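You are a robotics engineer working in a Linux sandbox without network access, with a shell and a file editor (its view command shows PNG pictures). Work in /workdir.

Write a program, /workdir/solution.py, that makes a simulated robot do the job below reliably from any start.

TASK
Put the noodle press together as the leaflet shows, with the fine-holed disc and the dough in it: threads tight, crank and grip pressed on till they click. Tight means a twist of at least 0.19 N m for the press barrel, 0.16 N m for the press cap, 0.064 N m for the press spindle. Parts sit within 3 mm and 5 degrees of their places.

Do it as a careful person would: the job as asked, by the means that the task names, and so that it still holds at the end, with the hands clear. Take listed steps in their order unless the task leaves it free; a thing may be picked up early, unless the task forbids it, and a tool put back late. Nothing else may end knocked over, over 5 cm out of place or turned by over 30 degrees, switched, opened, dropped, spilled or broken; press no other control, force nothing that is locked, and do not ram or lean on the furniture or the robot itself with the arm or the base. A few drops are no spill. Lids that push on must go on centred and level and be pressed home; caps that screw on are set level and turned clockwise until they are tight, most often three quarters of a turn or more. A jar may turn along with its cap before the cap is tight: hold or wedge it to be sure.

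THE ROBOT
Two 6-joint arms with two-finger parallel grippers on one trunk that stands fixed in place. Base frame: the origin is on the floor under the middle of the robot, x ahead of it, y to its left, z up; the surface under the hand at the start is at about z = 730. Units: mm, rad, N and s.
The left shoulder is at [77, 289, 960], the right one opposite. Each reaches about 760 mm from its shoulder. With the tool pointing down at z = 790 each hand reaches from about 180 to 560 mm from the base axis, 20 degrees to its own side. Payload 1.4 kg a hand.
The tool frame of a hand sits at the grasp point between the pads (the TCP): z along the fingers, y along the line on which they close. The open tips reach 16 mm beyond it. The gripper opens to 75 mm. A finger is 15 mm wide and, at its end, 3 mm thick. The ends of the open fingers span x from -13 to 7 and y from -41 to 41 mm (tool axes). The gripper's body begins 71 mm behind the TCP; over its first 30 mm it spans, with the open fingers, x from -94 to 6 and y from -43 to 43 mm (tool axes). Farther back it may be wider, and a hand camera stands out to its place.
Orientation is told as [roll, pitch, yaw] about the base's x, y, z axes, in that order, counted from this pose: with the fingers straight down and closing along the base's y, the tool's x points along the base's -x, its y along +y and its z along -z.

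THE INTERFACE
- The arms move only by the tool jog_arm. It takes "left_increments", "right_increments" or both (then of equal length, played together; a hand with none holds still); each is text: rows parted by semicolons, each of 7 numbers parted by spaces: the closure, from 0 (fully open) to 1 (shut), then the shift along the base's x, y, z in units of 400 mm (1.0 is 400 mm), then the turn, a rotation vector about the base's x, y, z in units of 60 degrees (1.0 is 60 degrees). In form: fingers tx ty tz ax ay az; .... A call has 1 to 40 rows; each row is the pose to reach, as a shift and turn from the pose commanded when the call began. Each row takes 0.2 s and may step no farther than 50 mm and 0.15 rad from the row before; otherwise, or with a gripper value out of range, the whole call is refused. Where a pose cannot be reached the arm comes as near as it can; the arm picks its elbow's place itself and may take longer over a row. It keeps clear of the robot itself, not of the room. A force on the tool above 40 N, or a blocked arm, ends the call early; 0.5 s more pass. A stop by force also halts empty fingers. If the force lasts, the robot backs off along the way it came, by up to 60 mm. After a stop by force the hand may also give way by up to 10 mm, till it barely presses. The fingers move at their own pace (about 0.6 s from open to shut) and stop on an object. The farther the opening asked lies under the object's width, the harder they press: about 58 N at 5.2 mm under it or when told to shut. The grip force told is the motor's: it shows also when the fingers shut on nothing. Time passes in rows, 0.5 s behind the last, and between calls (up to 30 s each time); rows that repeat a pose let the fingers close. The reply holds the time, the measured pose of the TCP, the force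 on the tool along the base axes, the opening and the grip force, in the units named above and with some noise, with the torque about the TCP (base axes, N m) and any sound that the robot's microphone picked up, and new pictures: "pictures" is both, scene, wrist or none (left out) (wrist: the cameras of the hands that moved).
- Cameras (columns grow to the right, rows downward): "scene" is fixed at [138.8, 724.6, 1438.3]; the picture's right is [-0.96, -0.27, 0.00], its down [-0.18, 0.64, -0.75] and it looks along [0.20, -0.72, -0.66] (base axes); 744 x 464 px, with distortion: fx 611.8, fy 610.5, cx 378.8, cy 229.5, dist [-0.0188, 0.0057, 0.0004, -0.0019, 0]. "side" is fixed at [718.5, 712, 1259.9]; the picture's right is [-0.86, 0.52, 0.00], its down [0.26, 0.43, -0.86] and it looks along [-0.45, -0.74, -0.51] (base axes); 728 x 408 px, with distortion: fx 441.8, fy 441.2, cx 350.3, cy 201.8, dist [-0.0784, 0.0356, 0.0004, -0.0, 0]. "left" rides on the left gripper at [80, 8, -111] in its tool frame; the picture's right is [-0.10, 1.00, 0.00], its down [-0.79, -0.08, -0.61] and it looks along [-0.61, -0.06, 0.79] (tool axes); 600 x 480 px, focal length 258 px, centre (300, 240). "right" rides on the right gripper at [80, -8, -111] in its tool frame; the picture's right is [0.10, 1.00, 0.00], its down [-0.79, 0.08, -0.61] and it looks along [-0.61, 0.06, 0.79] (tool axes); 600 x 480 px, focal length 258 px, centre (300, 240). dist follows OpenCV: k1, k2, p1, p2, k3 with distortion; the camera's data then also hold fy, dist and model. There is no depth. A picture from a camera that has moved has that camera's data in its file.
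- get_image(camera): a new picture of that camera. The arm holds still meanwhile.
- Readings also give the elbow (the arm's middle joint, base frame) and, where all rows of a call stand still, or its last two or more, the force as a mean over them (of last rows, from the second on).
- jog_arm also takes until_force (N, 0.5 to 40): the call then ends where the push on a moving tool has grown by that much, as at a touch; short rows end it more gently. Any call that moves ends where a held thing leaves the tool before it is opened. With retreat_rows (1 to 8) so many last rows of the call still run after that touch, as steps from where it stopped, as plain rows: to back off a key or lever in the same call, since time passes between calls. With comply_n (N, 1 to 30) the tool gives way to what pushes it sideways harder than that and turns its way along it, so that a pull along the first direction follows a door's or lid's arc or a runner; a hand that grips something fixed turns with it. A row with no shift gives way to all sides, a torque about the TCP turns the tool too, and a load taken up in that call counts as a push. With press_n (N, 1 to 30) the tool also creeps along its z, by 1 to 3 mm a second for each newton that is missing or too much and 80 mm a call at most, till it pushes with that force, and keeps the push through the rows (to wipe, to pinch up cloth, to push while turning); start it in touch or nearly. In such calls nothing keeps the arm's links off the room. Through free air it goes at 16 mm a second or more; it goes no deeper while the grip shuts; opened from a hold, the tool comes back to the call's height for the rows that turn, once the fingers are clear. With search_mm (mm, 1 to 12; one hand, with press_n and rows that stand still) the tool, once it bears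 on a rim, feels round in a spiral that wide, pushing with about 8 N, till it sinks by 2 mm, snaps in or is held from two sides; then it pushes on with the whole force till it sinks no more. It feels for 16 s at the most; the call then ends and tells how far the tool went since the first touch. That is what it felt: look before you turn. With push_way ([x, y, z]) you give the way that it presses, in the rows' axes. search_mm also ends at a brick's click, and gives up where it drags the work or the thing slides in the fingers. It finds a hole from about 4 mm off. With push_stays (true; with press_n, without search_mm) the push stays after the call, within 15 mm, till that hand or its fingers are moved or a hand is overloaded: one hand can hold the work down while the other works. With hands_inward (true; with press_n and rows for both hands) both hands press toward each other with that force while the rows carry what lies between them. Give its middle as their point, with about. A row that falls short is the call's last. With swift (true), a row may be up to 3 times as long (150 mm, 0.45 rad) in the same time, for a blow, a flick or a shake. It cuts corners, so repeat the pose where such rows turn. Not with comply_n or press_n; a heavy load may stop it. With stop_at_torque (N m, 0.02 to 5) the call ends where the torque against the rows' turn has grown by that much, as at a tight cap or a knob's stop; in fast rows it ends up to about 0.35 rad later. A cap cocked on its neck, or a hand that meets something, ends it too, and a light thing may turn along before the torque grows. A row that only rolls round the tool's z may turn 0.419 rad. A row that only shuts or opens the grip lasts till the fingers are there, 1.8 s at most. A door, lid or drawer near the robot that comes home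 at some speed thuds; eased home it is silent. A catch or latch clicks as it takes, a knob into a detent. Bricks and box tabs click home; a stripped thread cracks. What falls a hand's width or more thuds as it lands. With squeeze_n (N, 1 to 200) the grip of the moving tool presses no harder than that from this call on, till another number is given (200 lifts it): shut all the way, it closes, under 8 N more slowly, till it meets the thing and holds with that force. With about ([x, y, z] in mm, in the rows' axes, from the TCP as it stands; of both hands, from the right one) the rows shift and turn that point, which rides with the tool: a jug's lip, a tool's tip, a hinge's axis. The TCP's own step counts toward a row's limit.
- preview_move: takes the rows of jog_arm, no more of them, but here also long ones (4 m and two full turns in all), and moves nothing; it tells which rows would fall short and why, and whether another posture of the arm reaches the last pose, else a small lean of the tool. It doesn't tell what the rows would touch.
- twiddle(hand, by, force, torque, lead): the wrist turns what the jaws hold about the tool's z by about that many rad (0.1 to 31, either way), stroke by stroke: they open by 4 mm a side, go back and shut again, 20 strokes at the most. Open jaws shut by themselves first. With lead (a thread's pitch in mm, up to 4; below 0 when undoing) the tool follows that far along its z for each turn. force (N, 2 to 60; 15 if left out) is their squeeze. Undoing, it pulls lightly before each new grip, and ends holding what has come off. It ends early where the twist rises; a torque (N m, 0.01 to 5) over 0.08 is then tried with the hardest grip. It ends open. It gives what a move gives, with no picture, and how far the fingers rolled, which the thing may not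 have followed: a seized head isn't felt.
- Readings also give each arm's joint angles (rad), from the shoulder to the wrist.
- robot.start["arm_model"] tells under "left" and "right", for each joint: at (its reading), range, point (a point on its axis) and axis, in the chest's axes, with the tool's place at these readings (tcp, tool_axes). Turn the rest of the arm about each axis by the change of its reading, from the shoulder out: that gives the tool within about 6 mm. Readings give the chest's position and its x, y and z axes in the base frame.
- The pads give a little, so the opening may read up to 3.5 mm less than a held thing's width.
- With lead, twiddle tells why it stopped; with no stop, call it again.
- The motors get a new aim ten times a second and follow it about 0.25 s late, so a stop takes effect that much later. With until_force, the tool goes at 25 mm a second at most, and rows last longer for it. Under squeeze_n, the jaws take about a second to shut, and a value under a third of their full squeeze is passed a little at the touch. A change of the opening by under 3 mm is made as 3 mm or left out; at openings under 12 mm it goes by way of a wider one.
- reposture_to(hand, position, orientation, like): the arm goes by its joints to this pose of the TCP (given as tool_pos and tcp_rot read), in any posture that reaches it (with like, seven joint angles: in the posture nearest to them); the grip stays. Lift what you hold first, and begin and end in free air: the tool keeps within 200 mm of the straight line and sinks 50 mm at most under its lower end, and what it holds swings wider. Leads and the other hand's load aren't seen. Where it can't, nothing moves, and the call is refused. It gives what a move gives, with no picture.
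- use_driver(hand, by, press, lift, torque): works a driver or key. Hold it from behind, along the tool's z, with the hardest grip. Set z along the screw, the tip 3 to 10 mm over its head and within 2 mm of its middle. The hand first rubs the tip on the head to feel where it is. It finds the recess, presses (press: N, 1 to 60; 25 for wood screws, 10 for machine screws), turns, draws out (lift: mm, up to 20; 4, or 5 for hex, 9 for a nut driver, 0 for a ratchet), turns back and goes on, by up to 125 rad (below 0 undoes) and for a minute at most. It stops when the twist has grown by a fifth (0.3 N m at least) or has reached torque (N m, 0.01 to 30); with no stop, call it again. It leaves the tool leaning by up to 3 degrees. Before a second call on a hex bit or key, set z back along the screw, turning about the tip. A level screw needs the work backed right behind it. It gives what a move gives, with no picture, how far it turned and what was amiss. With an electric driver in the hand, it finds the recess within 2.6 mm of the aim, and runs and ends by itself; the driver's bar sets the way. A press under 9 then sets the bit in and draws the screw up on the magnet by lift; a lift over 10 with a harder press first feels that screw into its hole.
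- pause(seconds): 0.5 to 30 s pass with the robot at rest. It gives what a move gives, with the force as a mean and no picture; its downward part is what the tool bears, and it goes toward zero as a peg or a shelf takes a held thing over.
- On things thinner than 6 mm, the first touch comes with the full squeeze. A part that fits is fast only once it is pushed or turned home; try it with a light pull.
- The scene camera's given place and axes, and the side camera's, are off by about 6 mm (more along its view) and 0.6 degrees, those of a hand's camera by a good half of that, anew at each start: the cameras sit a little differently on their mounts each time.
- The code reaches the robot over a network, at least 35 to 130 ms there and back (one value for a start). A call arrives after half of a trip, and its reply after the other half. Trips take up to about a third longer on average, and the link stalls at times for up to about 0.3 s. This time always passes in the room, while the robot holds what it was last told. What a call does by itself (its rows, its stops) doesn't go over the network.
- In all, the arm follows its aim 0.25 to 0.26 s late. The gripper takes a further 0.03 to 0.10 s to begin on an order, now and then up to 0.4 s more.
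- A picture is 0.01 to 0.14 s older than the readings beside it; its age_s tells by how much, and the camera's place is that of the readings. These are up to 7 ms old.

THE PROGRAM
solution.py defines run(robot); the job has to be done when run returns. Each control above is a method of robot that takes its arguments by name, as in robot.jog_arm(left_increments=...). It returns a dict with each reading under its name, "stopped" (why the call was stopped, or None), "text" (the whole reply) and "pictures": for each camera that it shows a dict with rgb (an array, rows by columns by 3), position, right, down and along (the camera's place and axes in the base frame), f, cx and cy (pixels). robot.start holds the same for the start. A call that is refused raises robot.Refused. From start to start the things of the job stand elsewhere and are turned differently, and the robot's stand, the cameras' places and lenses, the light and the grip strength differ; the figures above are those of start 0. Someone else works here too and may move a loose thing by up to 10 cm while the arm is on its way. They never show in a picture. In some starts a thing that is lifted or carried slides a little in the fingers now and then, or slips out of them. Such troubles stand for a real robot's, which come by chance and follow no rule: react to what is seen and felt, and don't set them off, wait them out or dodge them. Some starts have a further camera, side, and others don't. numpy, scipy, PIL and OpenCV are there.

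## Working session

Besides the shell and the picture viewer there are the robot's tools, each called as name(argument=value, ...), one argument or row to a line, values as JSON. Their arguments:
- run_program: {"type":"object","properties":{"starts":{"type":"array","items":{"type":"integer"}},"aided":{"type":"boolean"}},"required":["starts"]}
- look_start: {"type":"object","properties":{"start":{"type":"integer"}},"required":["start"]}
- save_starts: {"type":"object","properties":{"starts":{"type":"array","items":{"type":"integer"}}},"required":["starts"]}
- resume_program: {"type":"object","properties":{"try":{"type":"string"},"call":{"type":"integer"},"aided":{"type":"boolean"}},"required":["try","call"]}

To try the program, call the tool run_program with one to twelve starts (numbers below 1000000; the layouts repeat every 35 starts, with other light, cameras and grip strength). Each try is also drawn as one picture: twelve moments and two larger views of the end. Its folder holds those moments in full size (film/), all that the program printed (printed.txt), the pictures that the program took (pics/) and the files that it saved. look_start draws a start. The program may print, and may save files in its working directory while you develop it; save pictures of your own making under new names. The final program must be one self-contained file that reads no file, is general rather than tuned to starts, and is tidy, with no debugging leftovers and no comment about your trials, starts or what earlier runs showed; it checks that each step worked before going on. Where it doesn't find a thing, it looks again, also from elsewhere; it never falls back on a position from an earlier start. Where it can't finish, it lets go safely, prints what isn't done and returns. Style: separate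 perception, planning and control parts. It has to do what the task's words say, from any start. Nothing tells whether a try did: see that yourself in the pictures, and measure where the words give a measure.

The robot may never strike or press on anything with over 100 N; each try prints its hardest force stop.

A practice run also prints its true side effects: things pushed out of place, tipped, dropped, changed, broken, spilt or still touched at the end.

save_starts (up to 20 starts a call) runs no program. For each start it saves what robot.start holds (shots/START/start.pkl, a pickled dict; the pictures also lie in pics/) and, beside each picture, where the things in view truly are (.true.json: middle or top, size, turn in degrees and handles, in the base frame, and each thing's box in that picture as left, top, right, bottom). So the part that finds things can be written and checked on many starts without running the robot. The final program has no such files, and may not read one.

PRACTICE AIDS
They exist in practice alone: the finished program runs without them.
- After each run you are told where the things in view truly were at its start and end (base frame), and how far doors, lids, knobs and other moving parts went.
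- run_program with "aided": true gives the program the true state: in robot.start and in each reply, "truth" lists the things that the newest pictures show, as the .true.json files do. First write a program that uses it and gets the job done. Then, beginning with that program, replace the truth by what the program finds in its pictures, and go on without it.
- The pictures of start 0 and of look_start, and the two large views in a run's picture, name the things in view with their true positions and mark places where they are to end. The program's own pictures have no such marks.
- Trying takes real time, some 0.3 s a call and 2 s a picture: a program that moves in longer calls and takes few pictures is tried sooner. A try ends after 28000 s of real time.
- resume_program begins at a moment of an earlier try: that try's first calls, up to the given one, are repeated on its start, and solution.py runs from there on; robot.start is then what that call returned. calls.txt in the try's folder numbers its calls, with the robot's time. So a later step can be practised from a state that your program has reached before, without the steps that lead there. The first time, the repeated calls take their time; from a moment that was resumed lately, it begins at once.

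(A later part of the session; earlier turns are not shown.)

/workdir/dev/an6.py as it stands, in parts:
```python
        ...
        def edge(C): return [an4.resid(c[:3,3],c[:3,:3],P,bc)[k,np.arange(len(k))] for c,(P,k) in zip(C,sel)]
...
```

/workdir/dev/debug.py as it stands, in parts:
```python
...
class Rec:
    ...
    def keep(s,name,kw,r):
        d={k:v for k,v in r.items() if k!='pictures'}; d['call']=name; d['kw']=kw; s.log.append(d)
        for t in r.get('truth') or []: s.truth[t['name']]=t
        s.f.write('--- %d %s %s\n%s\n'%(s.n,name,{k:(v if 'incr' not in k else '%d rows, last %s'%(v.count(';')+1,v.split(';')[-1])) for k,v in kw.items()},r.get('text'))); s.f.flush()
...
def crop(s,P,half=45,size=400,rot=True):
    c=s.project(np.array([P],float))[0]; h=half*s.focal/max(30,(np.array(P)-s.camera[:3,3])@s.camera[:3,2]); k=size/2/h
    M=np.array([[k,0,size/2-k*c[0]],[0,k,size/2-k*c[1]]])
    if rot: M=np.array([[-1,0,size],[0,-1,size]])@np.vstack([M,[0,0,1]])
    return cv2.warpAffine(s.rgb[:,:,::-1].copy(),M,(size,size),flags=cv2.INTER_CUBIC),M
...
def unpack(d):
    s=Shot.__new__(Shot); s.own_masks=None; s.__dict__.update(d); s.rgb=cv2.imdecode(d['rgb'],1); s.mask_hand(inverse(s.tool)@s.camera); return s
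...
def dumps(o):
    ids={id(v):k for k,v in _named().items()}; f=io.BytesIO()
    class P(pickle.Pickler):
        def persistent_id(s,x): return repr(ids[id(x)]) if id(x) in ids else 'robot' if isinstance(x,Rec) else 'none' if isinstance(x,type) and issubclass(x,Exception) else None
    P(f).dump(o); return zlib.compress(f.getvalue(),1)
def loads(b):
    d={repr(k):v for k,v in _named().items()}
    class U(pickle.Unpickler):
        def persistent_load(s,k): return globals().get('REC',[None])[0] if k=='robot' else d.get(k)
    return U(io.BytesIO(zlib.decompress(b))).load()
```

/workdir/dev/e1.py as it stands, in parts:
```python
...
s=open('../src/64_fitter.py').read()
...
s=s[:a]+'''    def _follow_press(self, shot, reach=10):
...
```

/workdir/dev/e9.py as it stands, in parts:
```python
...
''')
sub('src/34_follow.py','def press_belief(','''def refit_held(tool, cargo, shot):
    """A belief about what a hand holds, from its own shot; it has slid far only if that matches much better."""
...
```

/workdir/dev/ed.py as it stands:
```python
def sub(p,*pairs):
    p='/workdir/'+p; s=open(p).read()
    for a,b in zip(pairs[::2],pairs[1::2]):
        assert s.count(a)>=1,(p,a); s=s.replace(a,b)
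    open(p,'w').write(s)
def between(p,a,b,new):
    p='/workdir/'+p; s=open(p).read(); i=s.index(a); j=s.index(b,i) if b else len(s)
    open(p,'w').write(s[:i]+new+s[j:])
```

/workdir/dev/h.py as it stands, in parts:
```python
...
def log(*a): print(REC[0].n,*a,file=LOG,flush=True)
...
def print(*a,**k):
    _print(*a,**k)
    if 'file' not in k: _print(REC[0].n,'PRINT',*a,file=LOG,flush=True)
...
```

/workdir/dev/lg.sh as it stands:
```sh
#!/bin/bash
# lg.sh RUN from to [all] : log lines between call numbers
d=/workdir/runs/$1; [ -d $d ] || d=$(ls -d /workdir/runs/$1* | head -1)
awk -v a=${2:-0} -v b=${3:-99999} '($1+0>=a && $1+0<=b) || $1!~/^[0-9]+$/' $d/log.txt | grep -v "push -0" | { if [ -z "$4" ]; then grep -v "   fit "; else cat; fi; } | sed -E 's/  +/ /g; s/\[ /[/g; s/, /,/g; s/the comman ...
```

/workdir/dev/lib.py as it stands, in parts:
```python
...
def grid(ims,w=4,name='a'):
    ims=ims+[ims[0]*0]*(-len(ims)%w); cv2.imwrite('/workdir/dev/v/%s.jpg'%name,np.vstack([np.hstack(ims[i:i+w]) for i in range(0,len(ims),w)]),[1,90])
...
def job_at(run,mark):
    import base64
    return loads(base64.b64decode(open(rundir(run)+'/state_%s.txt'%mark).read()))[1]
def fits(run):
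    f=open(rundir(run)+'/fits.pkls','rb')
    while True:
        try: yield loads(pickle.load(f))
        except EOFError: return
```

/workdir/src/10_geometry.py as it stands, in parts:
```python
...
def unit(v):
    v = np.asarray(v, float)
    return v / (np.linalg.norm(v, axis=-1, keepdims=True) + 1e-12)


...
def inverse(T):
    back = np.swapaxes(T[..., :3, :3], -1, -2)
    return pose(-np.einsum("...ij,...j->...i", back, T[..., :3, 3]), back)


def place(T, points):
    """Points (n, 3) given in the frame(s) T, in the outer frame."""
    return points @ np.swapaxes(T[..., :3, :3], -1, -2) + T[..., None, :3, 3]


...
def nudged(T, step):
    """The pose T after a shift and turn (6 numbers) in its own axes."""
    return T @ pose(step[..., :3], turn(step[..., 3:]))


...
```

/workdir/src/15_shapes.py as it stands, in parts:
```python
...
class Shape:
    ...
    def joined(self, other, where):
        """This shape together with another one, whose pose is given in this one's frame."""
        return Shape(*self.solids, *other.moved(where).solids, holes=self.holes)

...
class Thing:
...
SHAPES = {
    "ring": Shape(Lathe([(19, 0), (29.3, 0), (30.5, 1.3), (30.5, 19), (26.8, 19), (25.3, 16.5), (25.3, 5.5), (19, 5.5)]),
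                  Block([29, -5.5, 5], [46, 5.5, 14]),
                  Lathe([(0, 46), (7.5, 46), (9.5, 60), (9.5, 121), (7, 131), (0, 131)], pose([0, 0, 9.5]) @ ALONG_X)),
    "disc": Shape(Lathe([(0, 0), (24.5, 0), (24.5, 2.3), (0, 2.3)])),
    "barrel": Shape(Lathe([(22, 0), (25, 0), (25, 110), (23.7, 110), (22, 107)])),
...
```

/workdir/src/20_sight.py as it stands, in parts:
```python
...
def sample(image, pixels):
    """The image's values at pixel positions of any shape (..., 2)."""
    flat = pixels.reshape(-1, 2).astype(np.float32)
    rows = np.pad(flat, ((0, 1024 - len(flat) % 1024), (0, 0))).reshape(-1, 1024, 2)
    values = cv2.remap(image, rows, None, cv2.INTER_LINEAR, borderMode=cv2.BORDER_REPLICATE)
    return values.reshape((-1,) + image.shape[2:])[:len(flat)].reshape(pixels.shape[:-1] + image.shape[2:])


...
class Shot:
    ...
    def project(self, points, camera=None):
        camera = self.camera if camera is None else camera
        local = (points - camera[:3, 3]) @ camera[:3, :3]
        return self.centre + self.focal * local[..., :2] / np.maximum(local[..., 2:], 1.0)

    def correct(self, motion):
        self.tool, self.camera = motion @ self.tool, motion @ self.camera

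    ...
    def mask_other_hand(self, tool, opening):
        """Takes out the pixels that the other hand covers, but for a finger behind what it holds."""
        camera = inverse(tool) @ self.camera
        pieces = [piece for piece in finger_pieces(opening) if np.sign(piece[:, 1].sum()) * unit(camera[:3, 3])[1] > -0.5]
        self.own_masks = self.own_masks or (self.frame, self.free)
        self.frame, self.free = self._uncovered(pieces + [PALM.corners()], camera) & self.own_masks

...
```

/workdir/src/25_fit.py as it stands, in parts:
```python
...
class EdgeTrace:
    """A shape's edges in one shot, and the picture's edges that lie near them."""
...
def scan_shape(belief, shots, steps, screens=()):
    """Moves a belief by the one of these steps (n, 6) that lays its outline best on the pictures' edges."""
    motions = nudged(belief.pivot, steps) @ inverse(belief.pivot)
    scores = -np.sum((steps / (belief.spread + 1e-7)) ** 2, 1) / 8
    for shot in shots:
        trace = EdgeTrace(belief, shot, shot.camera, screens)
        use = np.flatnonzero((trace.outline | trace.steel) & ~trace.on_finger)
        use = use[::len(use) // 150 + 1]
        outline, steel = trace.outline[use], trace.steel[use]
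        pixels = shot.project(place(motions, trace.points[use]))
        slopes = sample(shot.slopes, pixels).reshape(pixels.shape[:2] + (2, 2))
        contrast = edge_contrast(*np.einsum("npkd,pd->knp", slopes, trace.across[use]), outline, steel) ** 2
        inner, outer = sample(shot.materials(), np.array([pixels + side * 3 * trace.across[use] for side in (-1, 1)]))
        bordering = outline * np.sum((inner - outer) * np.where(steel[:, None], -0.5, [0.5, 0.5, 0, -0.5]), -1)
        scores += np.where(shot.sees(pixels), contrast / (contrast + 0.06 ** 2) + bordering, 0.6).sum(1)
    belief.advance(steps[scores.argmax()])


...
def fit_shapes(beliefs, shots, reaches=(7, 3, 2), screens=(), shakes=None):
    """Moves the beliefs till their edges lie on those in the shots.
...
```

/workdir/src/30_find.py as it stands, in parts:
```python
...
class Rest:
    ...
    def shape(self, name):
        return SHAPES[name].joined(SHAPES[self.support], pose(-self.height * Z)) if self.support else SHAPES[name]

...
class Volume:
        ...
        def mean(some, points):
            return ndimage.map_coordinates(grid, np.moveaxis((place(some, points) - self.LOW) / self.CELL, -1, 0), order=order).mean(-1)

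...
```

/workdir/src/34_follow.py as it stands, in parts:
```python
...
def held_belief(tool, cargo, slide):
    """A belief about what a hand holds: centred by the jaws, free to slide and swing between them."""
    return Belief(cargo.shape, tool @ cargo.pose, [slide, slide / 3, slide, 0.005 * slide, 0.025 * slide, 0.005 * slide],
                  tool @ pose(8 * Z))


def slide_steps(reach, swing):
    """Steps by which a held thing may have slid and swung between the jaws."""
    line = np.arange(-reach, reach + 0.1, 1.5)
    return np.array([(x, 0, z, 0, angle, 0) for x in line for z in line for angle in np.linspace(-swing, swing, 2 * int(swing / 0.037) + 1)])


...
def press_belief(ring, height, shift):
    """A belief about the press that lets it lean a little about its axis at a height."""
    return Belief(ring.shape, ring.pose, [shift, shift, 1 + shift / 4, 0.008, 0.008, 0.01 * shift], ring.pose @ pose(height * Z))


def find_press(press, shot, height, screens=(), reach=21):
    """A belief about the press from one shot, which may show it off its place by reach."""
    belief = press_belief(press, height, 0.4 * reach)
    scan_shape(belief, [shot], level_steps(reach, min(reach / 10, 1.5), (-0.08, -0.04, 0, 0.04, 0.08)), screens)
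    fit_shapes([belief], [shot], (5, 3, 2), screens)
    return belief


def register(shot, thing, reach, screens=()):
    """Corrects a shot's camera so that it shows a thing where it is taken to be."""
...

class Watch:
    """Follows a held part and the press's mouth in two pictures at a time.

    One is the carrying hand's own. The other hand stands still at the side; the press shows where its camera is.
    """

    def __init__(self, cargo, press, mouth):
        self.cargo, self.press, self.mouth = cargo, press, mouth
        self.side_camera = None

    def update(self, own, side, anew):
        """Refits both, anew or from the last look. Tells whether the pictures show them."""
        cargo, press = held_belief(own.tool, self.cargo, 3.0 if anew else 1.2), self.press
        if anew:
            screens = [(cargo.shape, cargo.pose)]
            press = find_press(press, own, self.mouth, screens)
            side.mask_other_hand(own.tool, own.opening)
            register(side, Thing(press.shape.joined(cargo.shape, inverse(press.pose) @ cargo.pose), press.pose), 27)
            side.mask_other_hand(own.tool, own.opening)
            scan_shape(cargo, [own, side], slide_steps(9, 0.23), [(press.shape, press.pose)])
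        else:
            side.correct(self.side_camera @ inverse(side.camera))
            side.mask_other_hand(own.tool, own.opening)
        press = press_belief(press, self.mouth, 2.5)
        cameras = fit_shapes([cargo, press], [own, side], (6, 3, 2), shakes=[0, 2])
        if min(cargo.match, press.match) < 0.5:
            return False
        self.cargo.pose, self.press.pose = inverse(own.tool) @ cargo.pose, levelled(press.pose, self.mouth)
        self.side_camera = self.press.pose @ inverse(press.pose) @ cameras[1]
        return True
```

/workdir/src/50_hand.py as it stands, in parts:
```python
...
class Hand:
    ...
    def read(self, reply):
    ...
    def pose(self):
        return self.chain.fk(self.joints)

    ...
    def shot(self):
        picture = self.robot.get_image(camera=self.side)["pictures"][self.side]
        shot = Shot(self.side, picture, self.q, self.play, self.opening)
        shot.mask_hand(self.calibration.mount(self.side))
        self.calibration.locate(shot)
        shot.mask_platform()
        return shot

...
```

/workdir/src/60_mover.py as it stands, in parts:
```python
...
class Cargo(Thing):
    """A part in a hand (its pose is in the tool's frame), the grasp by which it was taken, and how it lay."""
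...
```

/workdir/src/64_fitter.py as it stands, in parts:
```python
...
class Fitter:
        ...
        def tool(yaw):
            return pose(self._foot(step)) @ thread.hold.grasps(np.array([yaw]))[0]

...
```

```bash
cd /workdir/dev && sed -n 185,210p ../src/15_shapes.py; cat ../src/44_views.py; cat > sp.py <<'EOF'
from lib import *
ims=[]; keep=[]
for d in sorted(glob.glob('/workdir/runs/042_start*')+glob.glob('/workdir/runs/03[56]_start*')):
    run=d.split('/')[-1]
    F=[f for f in fits(run) if f['label']=='spindle_ring' and len(f['shots'])==2 and f['shakes']==[0,2]]
    if not F: continue
    keep.append((run,F))
    f=F[min(1,len(F)-1)]; s=unpack(dict(f['shots'][1])); s.camera=f['cams'][1]; b=f['bs'][0]
    im,M=crop(s,place(b.pose,np.array([[0,0,25.]]))[0],40,260)
    t=EdgeTrace(b,s,s.camera,[])
    for p in (t.pixels@M[:,:2].T+M[:,2])[::3]: cv2.circle(im,(int(p[0]),int(p[1])),1,(0,255,0),-1)
    cv2.putText(im,run[:3]+'_'+run[9:]+' dip %.0f'%np.degrees(np.arcsin(unit(s.camera[:3,3]-b.pose[:3,3])[2])),(3,14),0,.5,(0,0,255)); ims.append(im)
grid(ims,6); open('/tmp/sp.pkl','wb').write(dumps(keep))
EOF
OMP_NUM_THREADS=1 python3 sp.py
```

```text
BOARD_TOP, TABLE_TOP = 742.0, 730.0
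BOARD_HALF = np.array([180.0, 430.0])
ALONG_X = pose(rotation=turn(np.pi / 2 * Y))

# Each part's frame has its origin in the middle of its underside and z up, as the leaflet draws it.
SHAPES = {
    "ring": Shape(Lathe([(19, 0), (29.3, 0), (30.5, 1.3), (30.5, 19), (26.8, 19), (25.3, 16.5), (25.3, 5.5), (19, 5.5)]),
                  Block([29, -5.5, 5], [46, 5.5, 14]),
                  Lathe([(0, 46), (7.5, 46), (9.5, 60), (9.5, 121), (7, 131), (0, 131)], pose([0, 0, 9.5]) @ ALONG_X)),
    "disc": Shape(Lathe([(0, 0), (24.5, 0), (24.5, 2.3), (0, 2.3)])),
    "barrel": Shape(Lathe([(22, 0), (25, 0), (25, 110), (23.7, 110), (22, 107)])),
    "dough": Shape(Lathe([(0, 0), (18.3, 0), (20.5, 2.5), (20.5, 79.5), (18.3, 82), (0, 82)])),
    "piston": Shape(Lathe([(0, 0), (20, 0), (21.3, 1.5), (21.3, 11.5), (8, 11.5), (8, 24), (0, 24)])),
    "cap": Shape(Lathe([(25.5, 0), (28.6, 0), (28.6, 12), (27, 15), (11.8, 15), (11.8, 30), (7.2, 30), (5.6, 27), (5.6, 11), (25.5, 11)])),
    "spindle": Shape(Lathe([(0, 0), (5, 0), (5, 97), (10.6, 97), (10.6, 109), (0, 109)]),
                     Block([-4.5, -4.5, 109], [4.5, 4.5, 117]), Block([-3.4, -3.4, 118.6], [3.4, 3.4, 119]), steel=True),
    "post": Shape(Lathe([(0, 0), (12.5, 0), (12.5, 10), (0, 10)])),
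    "bar": Shape(Block([-13, -3.5, 0], [55, 3.5, 8])),
    "block": Shape(Block([-16, -16, 0], [16, 16, 35])),
    "crank": Shape(Block([-9.5, -9.5, 0], [9.5, 9.5, 10.5]), Block([9, -5.8, 0], [59.5, 5.8, 6]),
                   Lathe([(0, 6), (4, 6), (4, 25), (2.7, 28), (0, 28)], pose([53, 0, 0])),
                   holes=[Block([-4.9, -4.9, -0.01], [4.9, 4.9, 10.51])], steel=True),
    "grip": Shape(Lathe([(4.5, 0), (8, 0), (10.3, 3), (10.3, 21.5), (11.2, 29), (6.8, 35), (0, 35), (0, 23), (4.5, 23)])),
}
SHAPES["press"] = SHAPES["ring"].joined(SHAPES["barrel"], pose(7.3 * Z))
# =============================================================================
# Planning: where to look from
# =============================================================================

# Tool positions, and yaw (from the line to the arm's base) and pitch in degrees, that show the whole
# workplace from several sides. They are told for the right hand; the left one mirrors them.
SURVEY = ((230, -210, 970, -30, 10), (470, -110, 970, -30, 25), (450, -170, 940, -90, 10), (400, -330, 920, -70, 25),
          (420, -50, 940, 60, 20), (430, -250, 980, 80, 15), (430, -430, 935, 80, 25), (425, -440, 935, 95, -10),
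          (380, -460, 930, 95, 25), (240, -430, 950, 80, -10))
CLEAR_RAY = unit([-0.29, 0.0, 1.0])
WATCH_DIP = 0.45


def survey_poses(chain, side):
    views = np.array(SURVEY, float)
    positions = views[:, :3] * MIRROR[side]
    yaws = heading(positions - chain.base) + MIRROR[side][1] * np.radians(views[:, 3])
    return pose(positions, hand_axes(yaws, np.radians(views[:, 4])))


def swing_way(tool):
    """The way in which a held part may swing, and in which its own hand's camera judges it worst."""
    return tool[:3, 0] - 0.7 * tool[:3, 2]


def viewpoints(room, point, size, others, dip, across=None):
    """Scores, sides and tool poses, the best first, from which an open hand sees what lies within size of a point.

    others gives, for each side that may look, the posture of the other arm. The view should go down by the
    angle dip and, seen from above, run square to the direction across.
    """
    yaws, pitches, ranges = (a.ravel() for a in np.meshgrid(
        np.radians(np.arange(0, 360, 12)), np.radians(np.arange(-60, 81, 10)), max(180, 2.9 * size) + np.array([0, 30, 60, 90, 130, 180])))
    axes = hand_axes(yaws, pitches)
    rays = axes @ CLEAR_RAY
    merit = -ranges / 25 + 4 * np.minimum(pitches + 0.35, 0) - 7 * np.abs(np.arcsin(-rays[:, 2]) - dip)
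    if across is not None:
        merit += 12 * np.abs(np.sin(heading(rays) - heading(across)))
    options = []
    for side, other in others.items():
        tools = pose(point - ranges[:, None] * rays - axes @ room.calibration.mount(side)[:3, 3], axes)
        q = room.chains[side].ik(tools)
        good = (room.clearance(side, Posture(q), others=other) >= room.WIDE) & room.overlooks(side, tools, point)
        centres, radii = (a[2 * len(FINGER_SPHERES):] for a in room.spheres(other_side(side), other)[:2])
        nearest = point - np.clip(rays @ (point - centres).T, 0, ranges[:, None])[..., None] * rays[:, None]
        hidden = ramp((np.linalg.norm(nearest - centres, axis=-1) - radii).min(1), 25, 0)
        hidden[good] += 2 * room.hidden((point - ranges[:, None] * rays)[good], point + 25 * np.array([X, -X, Y, -Y, -0.6 * Z]))
        score = (merit + 10 * np.minimum(room.chains[side].room(q), 0.3) - 0.5 * np.abs(q[:, 5]) - strain(q) - 20 * hidden
                 + 3 * room.overlooks(side, tools, at_height(pose(point), BOARD_TOP)[:3, 3]))
        options += [(score[k], side, tools[k]) for k in np.flatnonzero(good)]
    chosen = []
    for score, side, tool in sorted(options, key=lambda option: -option[0]):
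        if len(chosen) < 6 and all(side != other or gap(tool, near)[0] > 70 for _, other, near in chosen):
            chosen.append((score, side, tool))
    return chosen
```

View /workdir/dev/v/a.jpg

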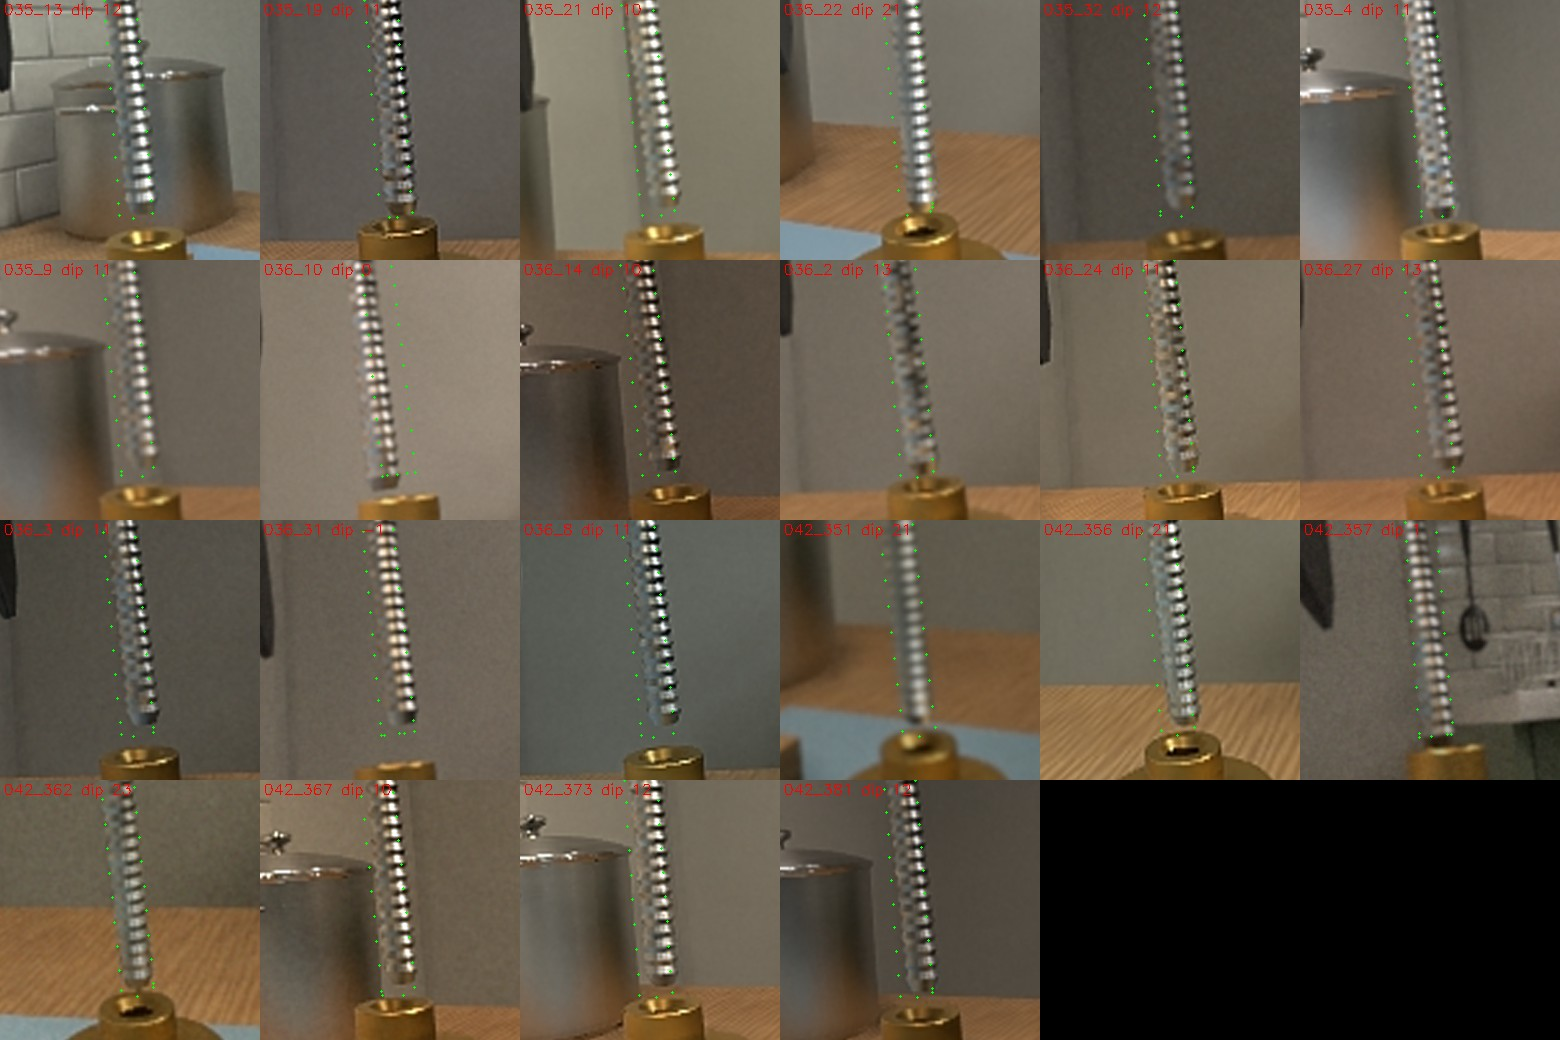

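```bash
cd /workdir/dev && sed -n 1,125p ../src/20_sight.py | grep -n "def \|class " ; sed -n '/^class Shot/,/^class Calib/p' ../src/20_sight.py | head -120
```

```text
23:def other_side(side):
27:def finger_pieces(opening):
31:def sample(image, pixels):
39:def ramp(values, none, full):
43:def peak_offset(values, index):
50:class Shot:
53:    def __init__(self, side, picture, q, lean, opening):
61:    def project(self, points, camera=None):
66:    def correct(self, motion):
69:    def local_rays(self, pixels):
72:    def on_plane(self, pixels, height):
77:    def sees(self, pixels):
81:    def before_fingers(self, points):
86:    def _uncovered(self, pieces, camera):
93:    def mask_hand(self, mount):
100:    def mask_other_hand(self, tool, opening):
107:    def mask_platform(self):
115:    def colours(self):
123:    def tones(self):
class Shot:
    """A picture of a hand camera, with the state of its arm."""

    def __init__(self, side, picture, q, lean, opening):
        self.side, self.q, self.lean, self.opening = side, q, lean, opening
        self.rgb = picture["rgb"]
        self.focal, self.centre = picture["f"], np.array([picture["cx"], picture["cy"]])
        self.slack = np.zeros(6)
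        self.tool = self.camera = self.frame = self.free = self.own_masks = None
        self.border = np.zeros((0, 4))

    def project(self, points, camera=None):
        camera = self.camera if camera is None else camera
        local = (points - camera[:3, 3]) @ camera[:3, :3]
        return self.centre + self.focal * local[..., :2] / np.maximum(local[..., 2:], 1.0)

    def correct(self, motion):
        self.tool, self.camera = motion @ self.tool, motion @ self.camera

    def local_rays(self, pixels):
        return unit(np.concatenate([(pixels - self.centre) / self.focal, np.ones(pixels.shape[:-1] + (1,))], -1))

    def on_plane(self, pixels, height):
        """Where the rays of these pixels meet a level plane."""
        rays = self.local_rays(pixels) @ self.camera[:3, :3].T
        return self.camera[:3, 3] + rays * (height - self.camera[2, 3]) / np.minimum(rays[..., 2:], -1e-3)

    def sees(self, pixels):
        """Whether these pixels lie in the picture and clear of the hand."""
        return sample(self.free, pixels) > 0

    def before_fingers(self, points):
        """Whether these points lie in the picture between the jaws or in front of them."""
        x, y, _ = place(inverse(self.tool), points).T
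        return ((np.abs(y) < self.opening / 2 + 1.5) | (x > 9)) & (sample(self.frame, self.project(points)) > 0)

    def _uncovered(self, pieces, camera):
        """The pixels that lie well outside these convex pieces."""
        covered = np.zeros(self.rgb.shape[:2], np.uint8)
        for piece in pieces:
            cv2.fillConvexPoly(covered, cv2.convexHull(np.rint(self.project(piece, camera)).astype(np.int32)), 1)
        return 1 - cv2.dilate(covered, np.ones((7, 7), np.uint8))

    def mask_hand(self, mount):
        """Marks the pixels that the palm and the picture's margin leave (frame), and the fingers too (free)."""
        self.frame = np.zeros(self.rgb.shape[:2], np.uint8)
        self.frame[4:int(self.project(PALM.corners(), mount)[:, 1].mean()) - 3, 4:-4] = 1
        self.frame &= self._uncovered([PALM.corners()], mount)
        self.free = self.frame & self._uncovered(finger_pieces(self.opening), mount)

    def mask_other_hand(self, tool, opening):
        """Takes out the pixels that the other hand covers, but for a finger behind what it holds."""
        camera = inverse(tool) @ self.camera
        pieces = [piece for piece in finger_pieces(opening) if np.sign(piece[:, 1].sum()) * unit(camera[:3, 3])[1] > -0.5]
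        self.own_masks = self.own_masks or (self.frame, self.free)
        self.frame, self.free = self._uncovered(pieces + [PALM.corners()], camera) & self.own_masks

    def mask_platform(self):
        if self.camera[0, 3] < PLATFORM.high[0]:
            pixels = np.dstack(np.indices(self.free.shape)[::-1])
            uncovered = self.on_plane(pixels, PLATFORM.high[2])[..., 0] > PLATFORM.high[0]
            self.frame &= uncovered
            self.free &= uncovered

    @cached_property
    def colours(self):
        """The picture's colours, measured by the board's."""
        image = cv2.GaussianBlur(self.rgb.astype(np.float32), (0, 0), 0.7) + 6
        warmth = np.log(image[..., 0] / image[..., 2])
        lit = (self.free > 0) & (image[..., 1] > 0.6 * np.median(image[self.free > 0][:, 1]))
        coolest = np.percentile(warmth[lit], 8)
        return image / np.median(image[lit & (warmth < coolest + 0.08)], 0)

    def tones(self):
        """Warmth, yellowness and brightness."""
        red, green, blue = np.moveaxis(np.log(self.colours), -1, 0)
        return red - blue, green - 0.6 * red - 0.4 * blue, green

    def materials(self):
        """How much each pixel looks like brass or dough, like dark wood, like the table and like the board."""
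        warmth, yellowness, _ = self.tones()
        yellow = ramp(warmth, 0.3, 0.55) * ramp(yellowness, -0.025, 0.015)
        red = ramp(yellowness, -0.10, -0.15)
        board = ramp(warmth, 0.2, 0.08) * ramp(yellowness, -0.04, -0.02) * (self.rgb.min(2) < 245)
        return np.dstack([yellow, red, ramp(warmth, 0.45, 0.65) * (1 - yellow) * (1 - red), board]).astype(np.float32)

    @cached_property
    def slopes(self):
        """The slopes of warmth and of light, each along the columns and the rows."""
        image = cv2.GaussianBlur(self.colours, (0, 0), 1.1)
        light = image.mean(2)
        return np.dstack([cv2.Sobel(channel, cv2.CV_32F, *way) / (8 * light + 2)
                          for channel in (image[..., 0] - image[..., 2], light) for way in ((1, 0), (0, 1))])

    def find_border(self):
        """Finds points where the blue board borders on the wooden table, with outward normals."""
        warmth, yellowness, brightness = self.tones()
        blue = cv2.morphologyEx(((warmth < 0.3) & (brightness > -1.0)).astype(np.uint8), cv2.MORPH_OPEN, np.ones((3, 3)))
        outlines = [c[::4, 0] for c in cv2.findContours(blue, cv2.RETR_LIST, cv2.CHAIN_APPROX_NONE)[0] if len(c) > 60]
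        if not outlines:
            return
        pixels = np.vstack(outlines).astype(float)
        soft = cv2.GaussianBlur(blue.astype(np.float32), (0, 0), 2.5)
        normals = -unit(np.stack([sample(cv2.Sobel(soft, cv2.CV_32F, *d), pixels) for d in ((1, 0), (0, 1))], -1))
        steps = np.arange(-4, 5.1, 0.5)
        across = pixels[:, None] + steps[:, None] * normals[:, None]
        colours = sample(self.colours, across)
        profile = colours[..., 2] - colours[..., 0]
        inner, outer = profile[:, :3].mean(1), profile[:, -3:].mean(1)
        share = np.clip((profile - outer[:, None]) / np.maximum(inner - outer, 1e-3)[:, None], 0, 1)
        edge = pixels + (steps[0] - 0.25 + 0.5 * share.sum(1))[:, None] * normals
        good = (self.sees(across).all(1) & (sample(warmth, pixels - 7 * normals) < 0.17)
                & (sample(warmth, across[:, -1]) > 0.55) & (sample(yellowness, across[:, -1]) < 0.05))
        self.border = np.c_[edge, normals][good]


class Calibration:
```

```bash
cd /workdir/dev && cat > sp2.py <<'EOF'
from lib import *
keep=loads(open('/tmp/sp.pkl','rb').read()); ims=[]
def strip(s,where):
    eye=s.camera[:3,3]-where[:3,3]; ax=where[:3,2]; side=unit(np.cross(ax,eye))
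    u,v=np.arange(-16,16.1,0.4),np.arange(-12,72,0.4)
    P=where[:3,3]+u[None,:,None]*side+v[:,None,None]*ax
    px=s.project(P); return u,v,sample(s.rgb.astype(np.float32),px)
for run,F in keep:
    f=F[min(1,len(F)-1)]; s=unpack(dict(f['shots'][1])); s.camera=f['cams'][1]; b=f['bs'][0]
    u,v,I=strip(s,b.pose); L=np.log(I.mean(-1)+12)
    ph=np.exp(2j*np.pi*v/4.0)[:,None]; hp=L-ndimage.uniform_filter1d(L,10,axis=0)
    c=hp*ph; A=np.abs(ndimage.gaussian_filter1d(c.real,12,axis=0)+1j*ndimage.gaussian_filter1d(c.imag,12,axis=0))
    G=np.abs(ndimage.gaussian_filter1d(L,1.2,axis=0,order=1)); G=ndimage.gaussian_filter1d(G,4,axis=0)
    a=np.dstack([np.clip(A/(A+0.012)*255,0,255)]*3); g=np.dstack([np.clip(G/(G+0.008)*255,0,255)]*3)
    im=np.hstack([I[...,::-1],a,g])[::-1].astype(np.uint8).copy()
    for k in range(3):
        for x in (27.5,52.5): im[::6,int(81*k+x)]=(0,255,0)
    im[len(v)-31,::4]=(0,255,0)
    cv2.putText(im,run[:3]+'_'+run[9:],(3,14),0,.45,(0,0,255)); ims.append(im)
grid(ims,6)
EOF
OMP_NUM_THREADS=1 python3 sp2.py
```

```text
(no output)
```

View /workdir/dev/v/a.jpg

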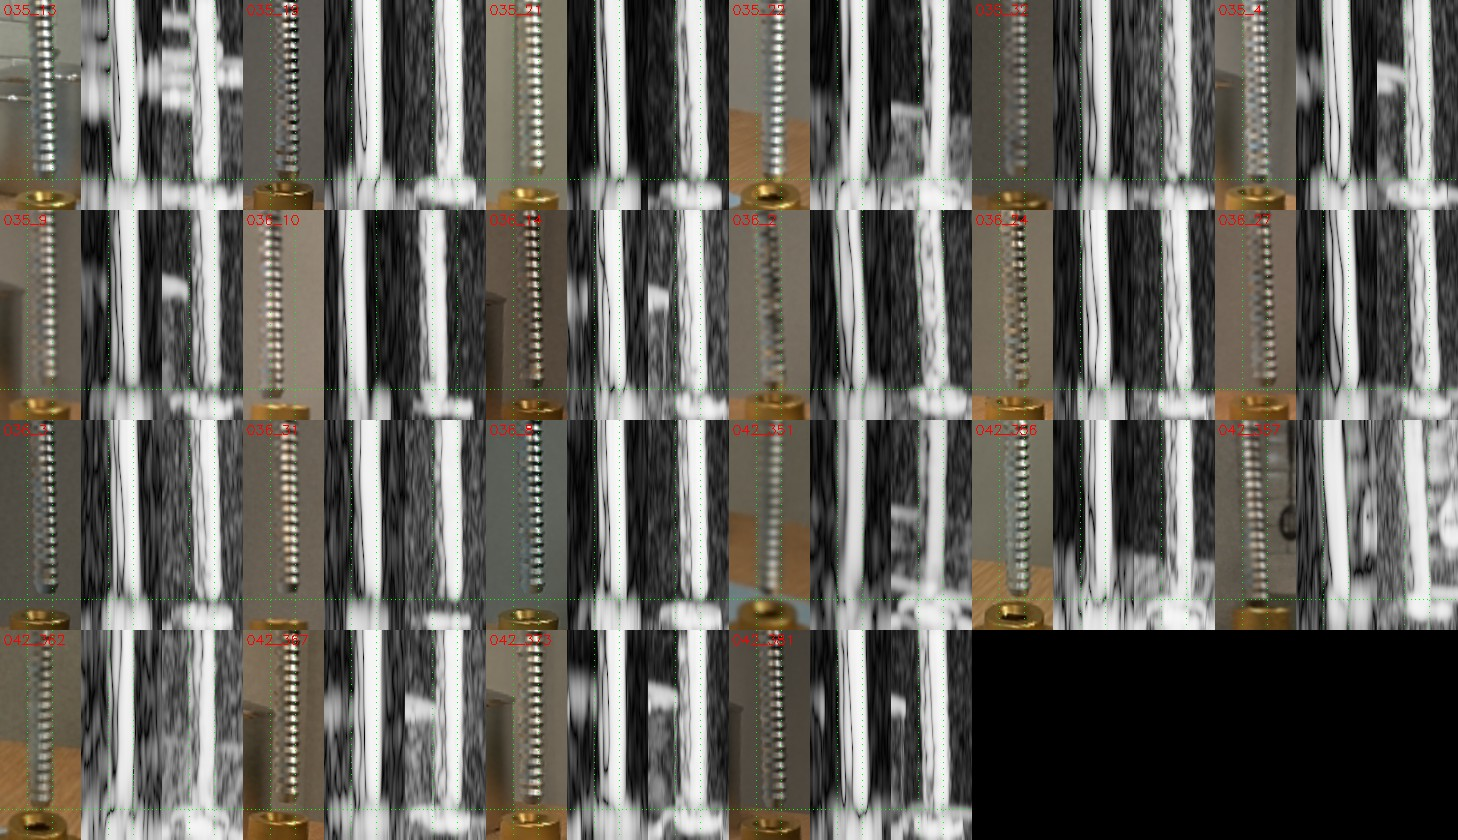

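```bash
cd /workdir/dev && grep -n "\.slopes" ../src/*.py | cut -c1-120; cat ../src/32_tell.py | head -45; python3 - <<'EOF'
from ed import *
sub('src/20_sight.py','''    @cached_property
    def slopes(self):''','''    def slopes(self):''')
sub('src/25_fit.py','sample(shot.slopes, pixels)','sample(shot.slopes(), pixels)')
sub('src/34_follow.py','''class Watch:
''','''def mark_thread(shot, spindle):
    """Blackens the spindle's shaft where the stripes of its thread show it, for its flanks mirror the room and have hardly an edge."""
    def pixels(heights, offsets):
        return shot.project(spindle[:3, 3] + heights[..., None] * spindle[:3, 2] + offsets[..., None] * across)

    across = unit(np.cross(spindle[:3, 2], shot.camera[:3, 3] - spindle[:3, 3]))
    rows, columns = np.mgrid[25:200, -50:51]
    light = np.log(sample(shot.rgb.astype(np.float32), pixels(0.4 * rows, 0.4 * columns)).mean(-1) + 12)
    waves = (light - ndimage.uniform_filter1d(light, 10, axis=0)) * np.exp(2j * np.pi * rows / 10)
    stripes = 1 - 0.012 / (np.abs(ndimage.gaussian_filter1d(waves, 12, axis=0)) + 0.012)
    slants = np.arange(-0.15, 0.151, 0.005)
    profiles = [ndimage.map_coordinates(stripes, [rows - 25, columns + 50 + slant * (rows - 112)], order=1).mean(0) for slant in slants]
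    scores = ndimage.uniform_filter1d(profiles, 27) - 0.5 * ndimage.uniform_filter1d(profiles, 45)
    slant, column = np.unravel_index(scores.argmax(), scores.shape)
    if scores.max() > 0.25:
        heights = np.array([8.0, 8, 92, 92])
        corners = pixels(heights, 0.4 * (column - 50) + slants[slant] * (heights - 45) + np.array([-5, 5, 5, -5]))
        shaft = cv2.fillConvexPoly(np.zeros(shot.free.shape, np.uint8), np.rint(16 * corners).astype(np.int32), 240, cv2.LINE_AA, 4)
        shot.colours *= 1 - shaft[..., None] / 255


class Watch:
''')
between('src/34_follow.py','''        cargo, press = held_belief(own.tool, self.cargo, 3.0 if anew''','''        if min(cargo.match''','''        held, press = own.tool @ self.cargo.pose, self.press
        if anew:
            press = find_press(press, own, self.mouth, [(self.cargo.shape, held)])
            side.mask_other_hand(own.tool, own.opening)
            register(side, Thing(press.shape.joined(self.cargo.shape, inverse(press.pose) @ held), press.pose), 27)
        else:
            side.correct(self.side_camera @ inverse(side.camera))
        side.mask_other_hand(own.tool, own.opening)
        if self.cargo.name == "spindle":
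            mark_thread(side, held)
        cargo = held_belief(own.tool, self.cargo, 3.0 if anew else 1.2)
        if anew:
            scan_shape(cargo, [own, side], slide_steps(9, 0.23), [(press.shape, press.pose)])
        press = press_belief(press, self.mouth, 2.5)
        cameras = fit_shapes([cargo, press], [own, side], (6, 3, 2), shakes=[0, 2])
''')
EOF
sed -n '/^class Watch/,$p' ../src/34_follow.py | tail -14
cat > sp3.py <<'EOF'
from lib import *
keep=loads(open('/tmp/sp.pkl','rb').read()); ims=[]
mt=mark_thread
import lib
for run,F in keep[int(sys.argv[1])::2]:
    out=[]
    for use in (0,1):
        Watch.update.__globals__['mark_thread']=mt if use else (lambda *a:None)
        j=job_at(run,'spindle_over'); f=F[0]; own=unpack(dict(f['shots'][0]))
        pre=f['pre'][0]; cargo=Cargo(SHAPES['spindle'],inverse(own.tool)@pre[2]@inverse(pre[2])@ (inverse(nudged(pre[2],pre[3])@inverse(pre[2]))@pre[0]),'spindle',np.eye(4),None)
        W=Watch(cargo,Thing(f['bs'][1].shape,f['bs'][1].pose),137.); r=[]
        for k,f in enumerate(F):
            own,side=unpack(dict(f['shots'][0])),unpack(dict(f['shots'][1]))
            ok=W.update(own,side,k==0); off=inverse(W.press.pose@pose(137*Z))@own.tool@cargo.pose
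            t=f['truth']['press spindle']; tz=t['foot_top_z'][0]-879+0.5*(t['tilt']>1)
            r.append('%s%.1f'%('' if ok else '!',off[2,3]-tz)+('(%.1f)'%np.hypot(*off[:2,3]) if tz<-3 else ''))
        out.append(' '.join(r[:9]))
    print(run[:3],run[9:],out[0],' => ',out[1],flush=True)
EOF
(OMP_NUM_THREADS=1 python3 sp3.py 0 > /tmp/a.txt 2>&1 & OMP_NUM_THREADS=1 python3 sp3.py 1; wait; cat /tmp/a.txt) | cut -c1-200
```

```text
../src/25_fit.py:98:        slopes = sample(shot.slopes, pixels).reshape(pixels.shape[:2] + (2, 2))
../src/25_fit.py:131:                    slopes = np.c_[trace.slopes(shot, camera, nudged(belief.pivot, belief.step)), -
# =============================================================================
# Perception: telling like things apart
# =============================================================================

def hole_count(disc, shot):
    """How many separate dark spots a shot shows on a disc's face."""
    line = np.arange(-21, 21.1, 0.35)
    face = np.stack(np.meshgrid(line, line, [2.3], indexing="ij"), -1)[:, :, 0]
    light = np.log(sample(shot.colours[..., 1], shot.project(place(disc, face))))
    dark = cv2.morphologyEx(light, cv2.MORPH_BLACKHAT, np.ones((15, 15))) * (np.hypot(face[..., 0], face[..., 1]) < 21)
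    return ndimage.label(dark > max(0.05, 0.45 * np.percentile(dark, 99)))[1]


def square_heading(spindle, shot):
    """The heading, up to quarter turns, of the square on an upright spindle's head, and how well it matches."""
    head = Shape(Lathe([(0, 97), (10.6, 97), (10.6, 109), (0, 109)]), *SHAPES["spindle"].solids[1:], steel=True)
    found = []
    for spin in np.radians(np.arange(0, 90, 15)):
        where = pose(spindle[:3, 3], turn(spin * Z))
        whole = Belief(head, where, [2.5, 2.5, 1, 1e-4, 1e-4, 0.2], where @ pose(109 * Z))
        scan_shape(whole, [shot], level_steps(6, 0.7))
        fit_shapes([whole], [shot], (2, 1.5))
        square = Belief(Shape(*head.solids[1:]), whole.pose, [0.2, 0.2, 0.2, 1e-4, 1e-4, 0.1], whole.pose @ pose(109 * Z))
        fit_shapes([square], [shot], (1.5, 1.5))
        found.append((heading(square.pose[:3, 0]), (whole.match + square.match) / 2))
    return max(found, key=lambda each: each[1])


def knurl_lead(barrel, shots):
    """How much more ribbed a barrel looks above its middle than below it; below zero if it is the other way up."""
    lead = 0.0
    for shot in shots:
        eye = place(inverse(barrel), shot.camera[None, :3, 3])[0]
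        around = 25 * level(heading(eye) + np.arange(-0.9, 0.9, 0.02))
        bands = around + (55 + np.outer([1, -1], np.arange(8, 28, 2.0)))[..., None, None] * Z
        pixels = shot.project(place(barrel, bands))
        if shot.sees(pixels).all():
            light = sample(np.log(shot.rgb[..., 1] + np.float32(10)), pixels).mean(1)
            ribs = np.abs(light - ndimage.gaussian_filter1d(light, 3, axis=1)).mean(1)
            lead += (ribs[0] - ribs[1]) / (ribs.sum() + 0.01)
    return lead
            side.correct(self.side_camera @ inverse(side.camera))
        side.mask_other_hand(own.tool, own.opening)
        if self.cargo.name == "spindle":
            mark_thread(side, held)
        cargo = held_belief(own.tool, self.cargo, 3.0 if anew else 1.2)
        if anew:
            scan_shape(cargo, [own, side], slide_steps(9, 0.23), [(press.shape, press.pose)])
        press = press_belief(press, self.mouth, 2.5)
        cameras = fit_shapes([cargo, press], [own, side], (6, 3, 2), shakes=[0, 2])
        if min(cargo.match, press.match) < 0.5:
            return False
        self.cargo.pose, self.press.pose = inverse(own.tool) @ cargo.pose, levelled(press.pose, self.mouth)
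        self.side_camera = self.press.pose @ inverse(press.pose) @ cameras[1]
        return True
035 19 0.3 0.7 0.3(0.6)  =>  0.0 0.1 0.2(0.6)
035 22 1.2 0.3 -0.7 -1.4 -2.3(0.5)  =>  7.3 7.6 8.4 9.0 8.5(0.1)
035 4 1.2 1.2 0.5(0.2)  =>  1.6 2.3 1.0(0.6)
036 10 4.6 4.4 4.3 3.8 3.5 4.6 2.6 0.7 1.4(7.3)  =>  2.4 1.0 0.8 1.8 2.4 4.5 3.5 2.8 2.1(15.2)
036 2 1.4 0.6 0.8 -0.8 -1.8(0.2)  =>  -1.6 -1.8 -1.4 -2.4 -2.2(0.1)
036 27 -0.4 -1.4 -0.3 -0.7 -1.8(0.3)  =>  -1.2 -1.7 -1.7 -1.6 -2.0(0.1)
036 31 -3.7 -2.3 -2.5 -4.0 -2.7(1.3)  =>  1.0 -1.6 -2.4 -4.1 -1.8(0.5)
042 351 -1.2 -2.7 -2.5 -2.7(1.1)  =>  1.6 -1.5 -1.7 -1.9(1.5)
042 357 5.4 3.8 2.7 0.7 -0.3 -1.2(0.8) 0.5 -1.0 -1.3(2.6)  =>  0.5 -1.6 0.4 -0.5 -0.4 0.9(0.1) 0.8 -1.0 -0.6(0.7)
042 367 -2.0 -2.8 -1.7 -1.9 -2.3(1.6)  =>  -1.5 -0.9 -1.1 -1.1 -1.4(0.1)
042 381 -1.1 -0.8 -2.0 -2.7(2.0)  =>  -1.7 -1.4 -2.3 -2.3(0.1)
035 13 -0.5 -0.3 -0.3 -0.7(2.3)  =>  -1.5 -0.7 -1.2 -1.2(0.8)
035 21 -0.6 -1.3 -1.4 -2.6(1.6)  =>  1.1 0.9 -1.3 -1.8(0.4)
035 32 0.8 1.1 1.2 0.4(1.5)  =>  4.8 5.8 5.7 6.4(0.4)
035 9 -1.3 -1.4 -1.1 -1.9(1.4)  =>  -1.5 -0.9 -0.3 -1.1(0.1)
036 14 -0.5 -0.8 -1.4 -2.9(1.7)  =>  0.5 1.0 -1.5 -2.1(0.2)
036 24 -0.2 0.5 0.0 -0.1(0.1)  =>  -0.9 -2.3 -2.3 -2.4(0.2)
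036 3 -3.7 -3.1 -2.1 -2.6(2.0)  =>  -3.6 -3.0 -2.2 -2.3(0.3)
036 8 -1.8 -2.8 -1.5 -2.7(2.3)  =>  1.8 1.1 1.2 0.8(0.2)
042 356 -3.3 -1.9 -2.1 -2.3(0.3)  =>  -1.7 -1.3 -1.3 -2.1(0.4)
042 362 -1.1 -1.4 -0.8 -1.4(0.1)  =>  -2.2 -2.0 -1.0 -1.6(0.2)
042 373 -0.0 -2.5 -3.7 -2.9 -3.3(1.6)  =>  -2.0 -2.4 -2.2 -0.8 -2.1(0.5)
```

```bash
cd /workdir/dev && sed -i 's/heights = np.array(\[8.0, 8, 92, 92\])/heights = np.array([19.0, 19, 88, 88])/' ../src/34_follow.py && sed -i 's/for use in (0,1):/for use in (1,):/; s/out\[0\],. => .,out\[1\]/out[0]/' sp3.py && (OMP_NUM_THREADS=1 python3 sp3.py 0 > /tmp/a.txt 2>&1 & OMP_NUM_THREADS=1 python3 sp3.py 1; wait; cat /tmp/a.txt) | cut -c1-200; cd ..; grep -n "MARK spindle " runs/036_start10/log.txt; W=170 dev/lg.sh 036_start10 0 9999 | grep -A22 "MARK spindle " | grep "off\|enter"
```

```text
035 19 0.7 1.9 1.0(0.5)
035 22 2.0 1.3 -0.1 -0.8 -1.6(0.2)
035 4 2.6 2.8 1.0(0.3)
036 10 2.3 1.2 0.9 1.9 1.8 2.9 2.9 1.5 1.3(14.6)
036 2 -1.5 -1.8 -1.3 -2.4 -2.2(0.1)
036 27 -1.2 -1.7 -1.7 -1.6 -2.1(0.2)
036 31 1.3 0.4 1.0 -1.1 -1.3(0.3)
042 351 1.7 -1.0 -1.6 -1.7(1.2)
042 357 0.8 -1.6 0.1 -0.5 -0.8 0.5(0.7) 0.9 -1.0 -0.9(0.7)
042 367 0.5 0.5 -0.7 -1.3 -1.1(0.1)
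042 381 -1.6 -1.3 -2.3 -2.3(0.1)
035 13 -1.6 -0.7 -1.1 -1.2(0.5)
035 21 1.4 1.0 -1.2 -1.9(0.2)
035 32 1.6 1.6 1.4 -0.1(0.6)
035 9 -1.2 -0.8 -0.9 -1.2(0.2)
036 14 0.9 1.2 -0.6 -1.6(0.1)
036 24 -0.9 -0.3 -0.4 -0.1(0.1)
036 3 -3.6 -3.0 -2.2 -2.3(0.3)
036 8 -1.9 -2.6 -1.4 -2.1(0.4)
042 356 -1.7 -1.3 -1.3 -2.2(0.3)
042 362 -0.4 -1.5 -1.0 -1.6(0.2)
042 373 -2.0 -1.6 -1.3 -0.4 -2.1(0.4)
344:568 MARK spindle t 997 wall 1550
581 off [-3.2 0.4 36.3] [-1.3 -2.4 -46.1] F [3.2 -0.3 1.3] spindle [377,-268,971] y-67 t0 [911,1030]; cap [378,-265,864] y175 t0 [849,879]
586 off [-0.8 0.8 7. ] [1. 1.7 -46.8] F [0. 0.3 1. ] spindle [384,-264,941] y-67 t3 [881,1001]; cap [378,-265,864] y175 t0 [849,879]
591 off [-0.2 0.1 3.1] [0.3 0.8 -46.7] F [-1.1 0.3 4.2] spindle [383,-264,938] y-67 t1 [879,998]; cap [378,-265,864] y175 t0 [849,879]
594 off [7.8 -13.3 2.5] [-0.5 -0.6 -47. ] F [1. 0.4 5.9] spindle [390,-263,938] y-68 t7 [878,999]; cap [378,-265,864] y175 t0 [849,879]
594 enter False right pos [404.2 -246.6 986.5] F [1. 0.4 5.9] T [-0.01 0.18 -0.02] w 20.7 gf 58.6
597 off [0.2 -0.7 20.1] [6.5 8.9 -47.5] F [-0.2 0.3 -2.9] spindle [385,-264,954] y-68 t8 [894,1015]; cap [378,-265,864] y175 t0 [849,879]
602 off [-1.1 -0.2 4.7] [0.4 0.7 -47.9] F [-0.2 0. 0.7] spindle [374,-266,939] y-68 t3 [879,999]; cap [378,-265,864] y175 t0 [849,879]
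607 off [1.1 -1.8 1.4] [-0.9 -0.8 -48.3] F [-0.3 0.5 1.3] spindle [374,-265,937] y-68 t4 [877,998]; cap [378,-265,864] y175 t0 [849,879]
610 off [-0.4 0.1 3.2] [0. 0.1 -48.3] F [-0.3 0.7 1.5] spindle [373,-266,939] y-68 t3 [879,999]; cap [378,-265,864] y175 t0 [849,879]
613 off [2.4 -4.3 -2.8] [-0.3 -0.2 -48.6] F [1.8 0. 2. ] spindle [376,-265,933] y-68 t1 [873,992]; cap [376,-265,864] y175 t1 [849,880]
613 enter False right pos [384.5 -251. 982.1] F [1.8 0. 2. ] T [-0.02 0.2 -0.06] w 20.7 gf 58.4
616 off [6.2 -10.6 21.6] [-4.4 -5.5 -44.7] F [-0.5 0.3 -3. ] spindle [378,-265,959] y-68 t6 [898,1019]; cap [377,-265,864] y175 t0 [849,879]
620 off [-0.5 0.4 6.5] [-0.6 -0.4 -45.1] F [0.5 0.4 1.4] spindle [374,-266,944] y-68 t1 [885,1004]; cap [377,-265,864] y175 t0 [849,879]
623 off [0.3 0.8 1.8] [0.3 0.1 -45.4] F [-0.5 0.3 1. ] spindle [375,-265,941] y-68 t1 [881,1001]; cap [377,-265,864] y175 t0 [849,879]
626 off [0.9 -1.8 -6.9] [-0.2 -0.5 -49.6] F [-1.4 0.9 3.4] spindle [378,-265,932] y-68 t0 [873,992]; cap [378,-265,864] y175 t0 [849,879]
626 enter True right pos [387.8 -250.1 982. ] F [-1.4 0.9 3.4] T [0. 0.1 -0.04] w 20.7 gf 57.7
```

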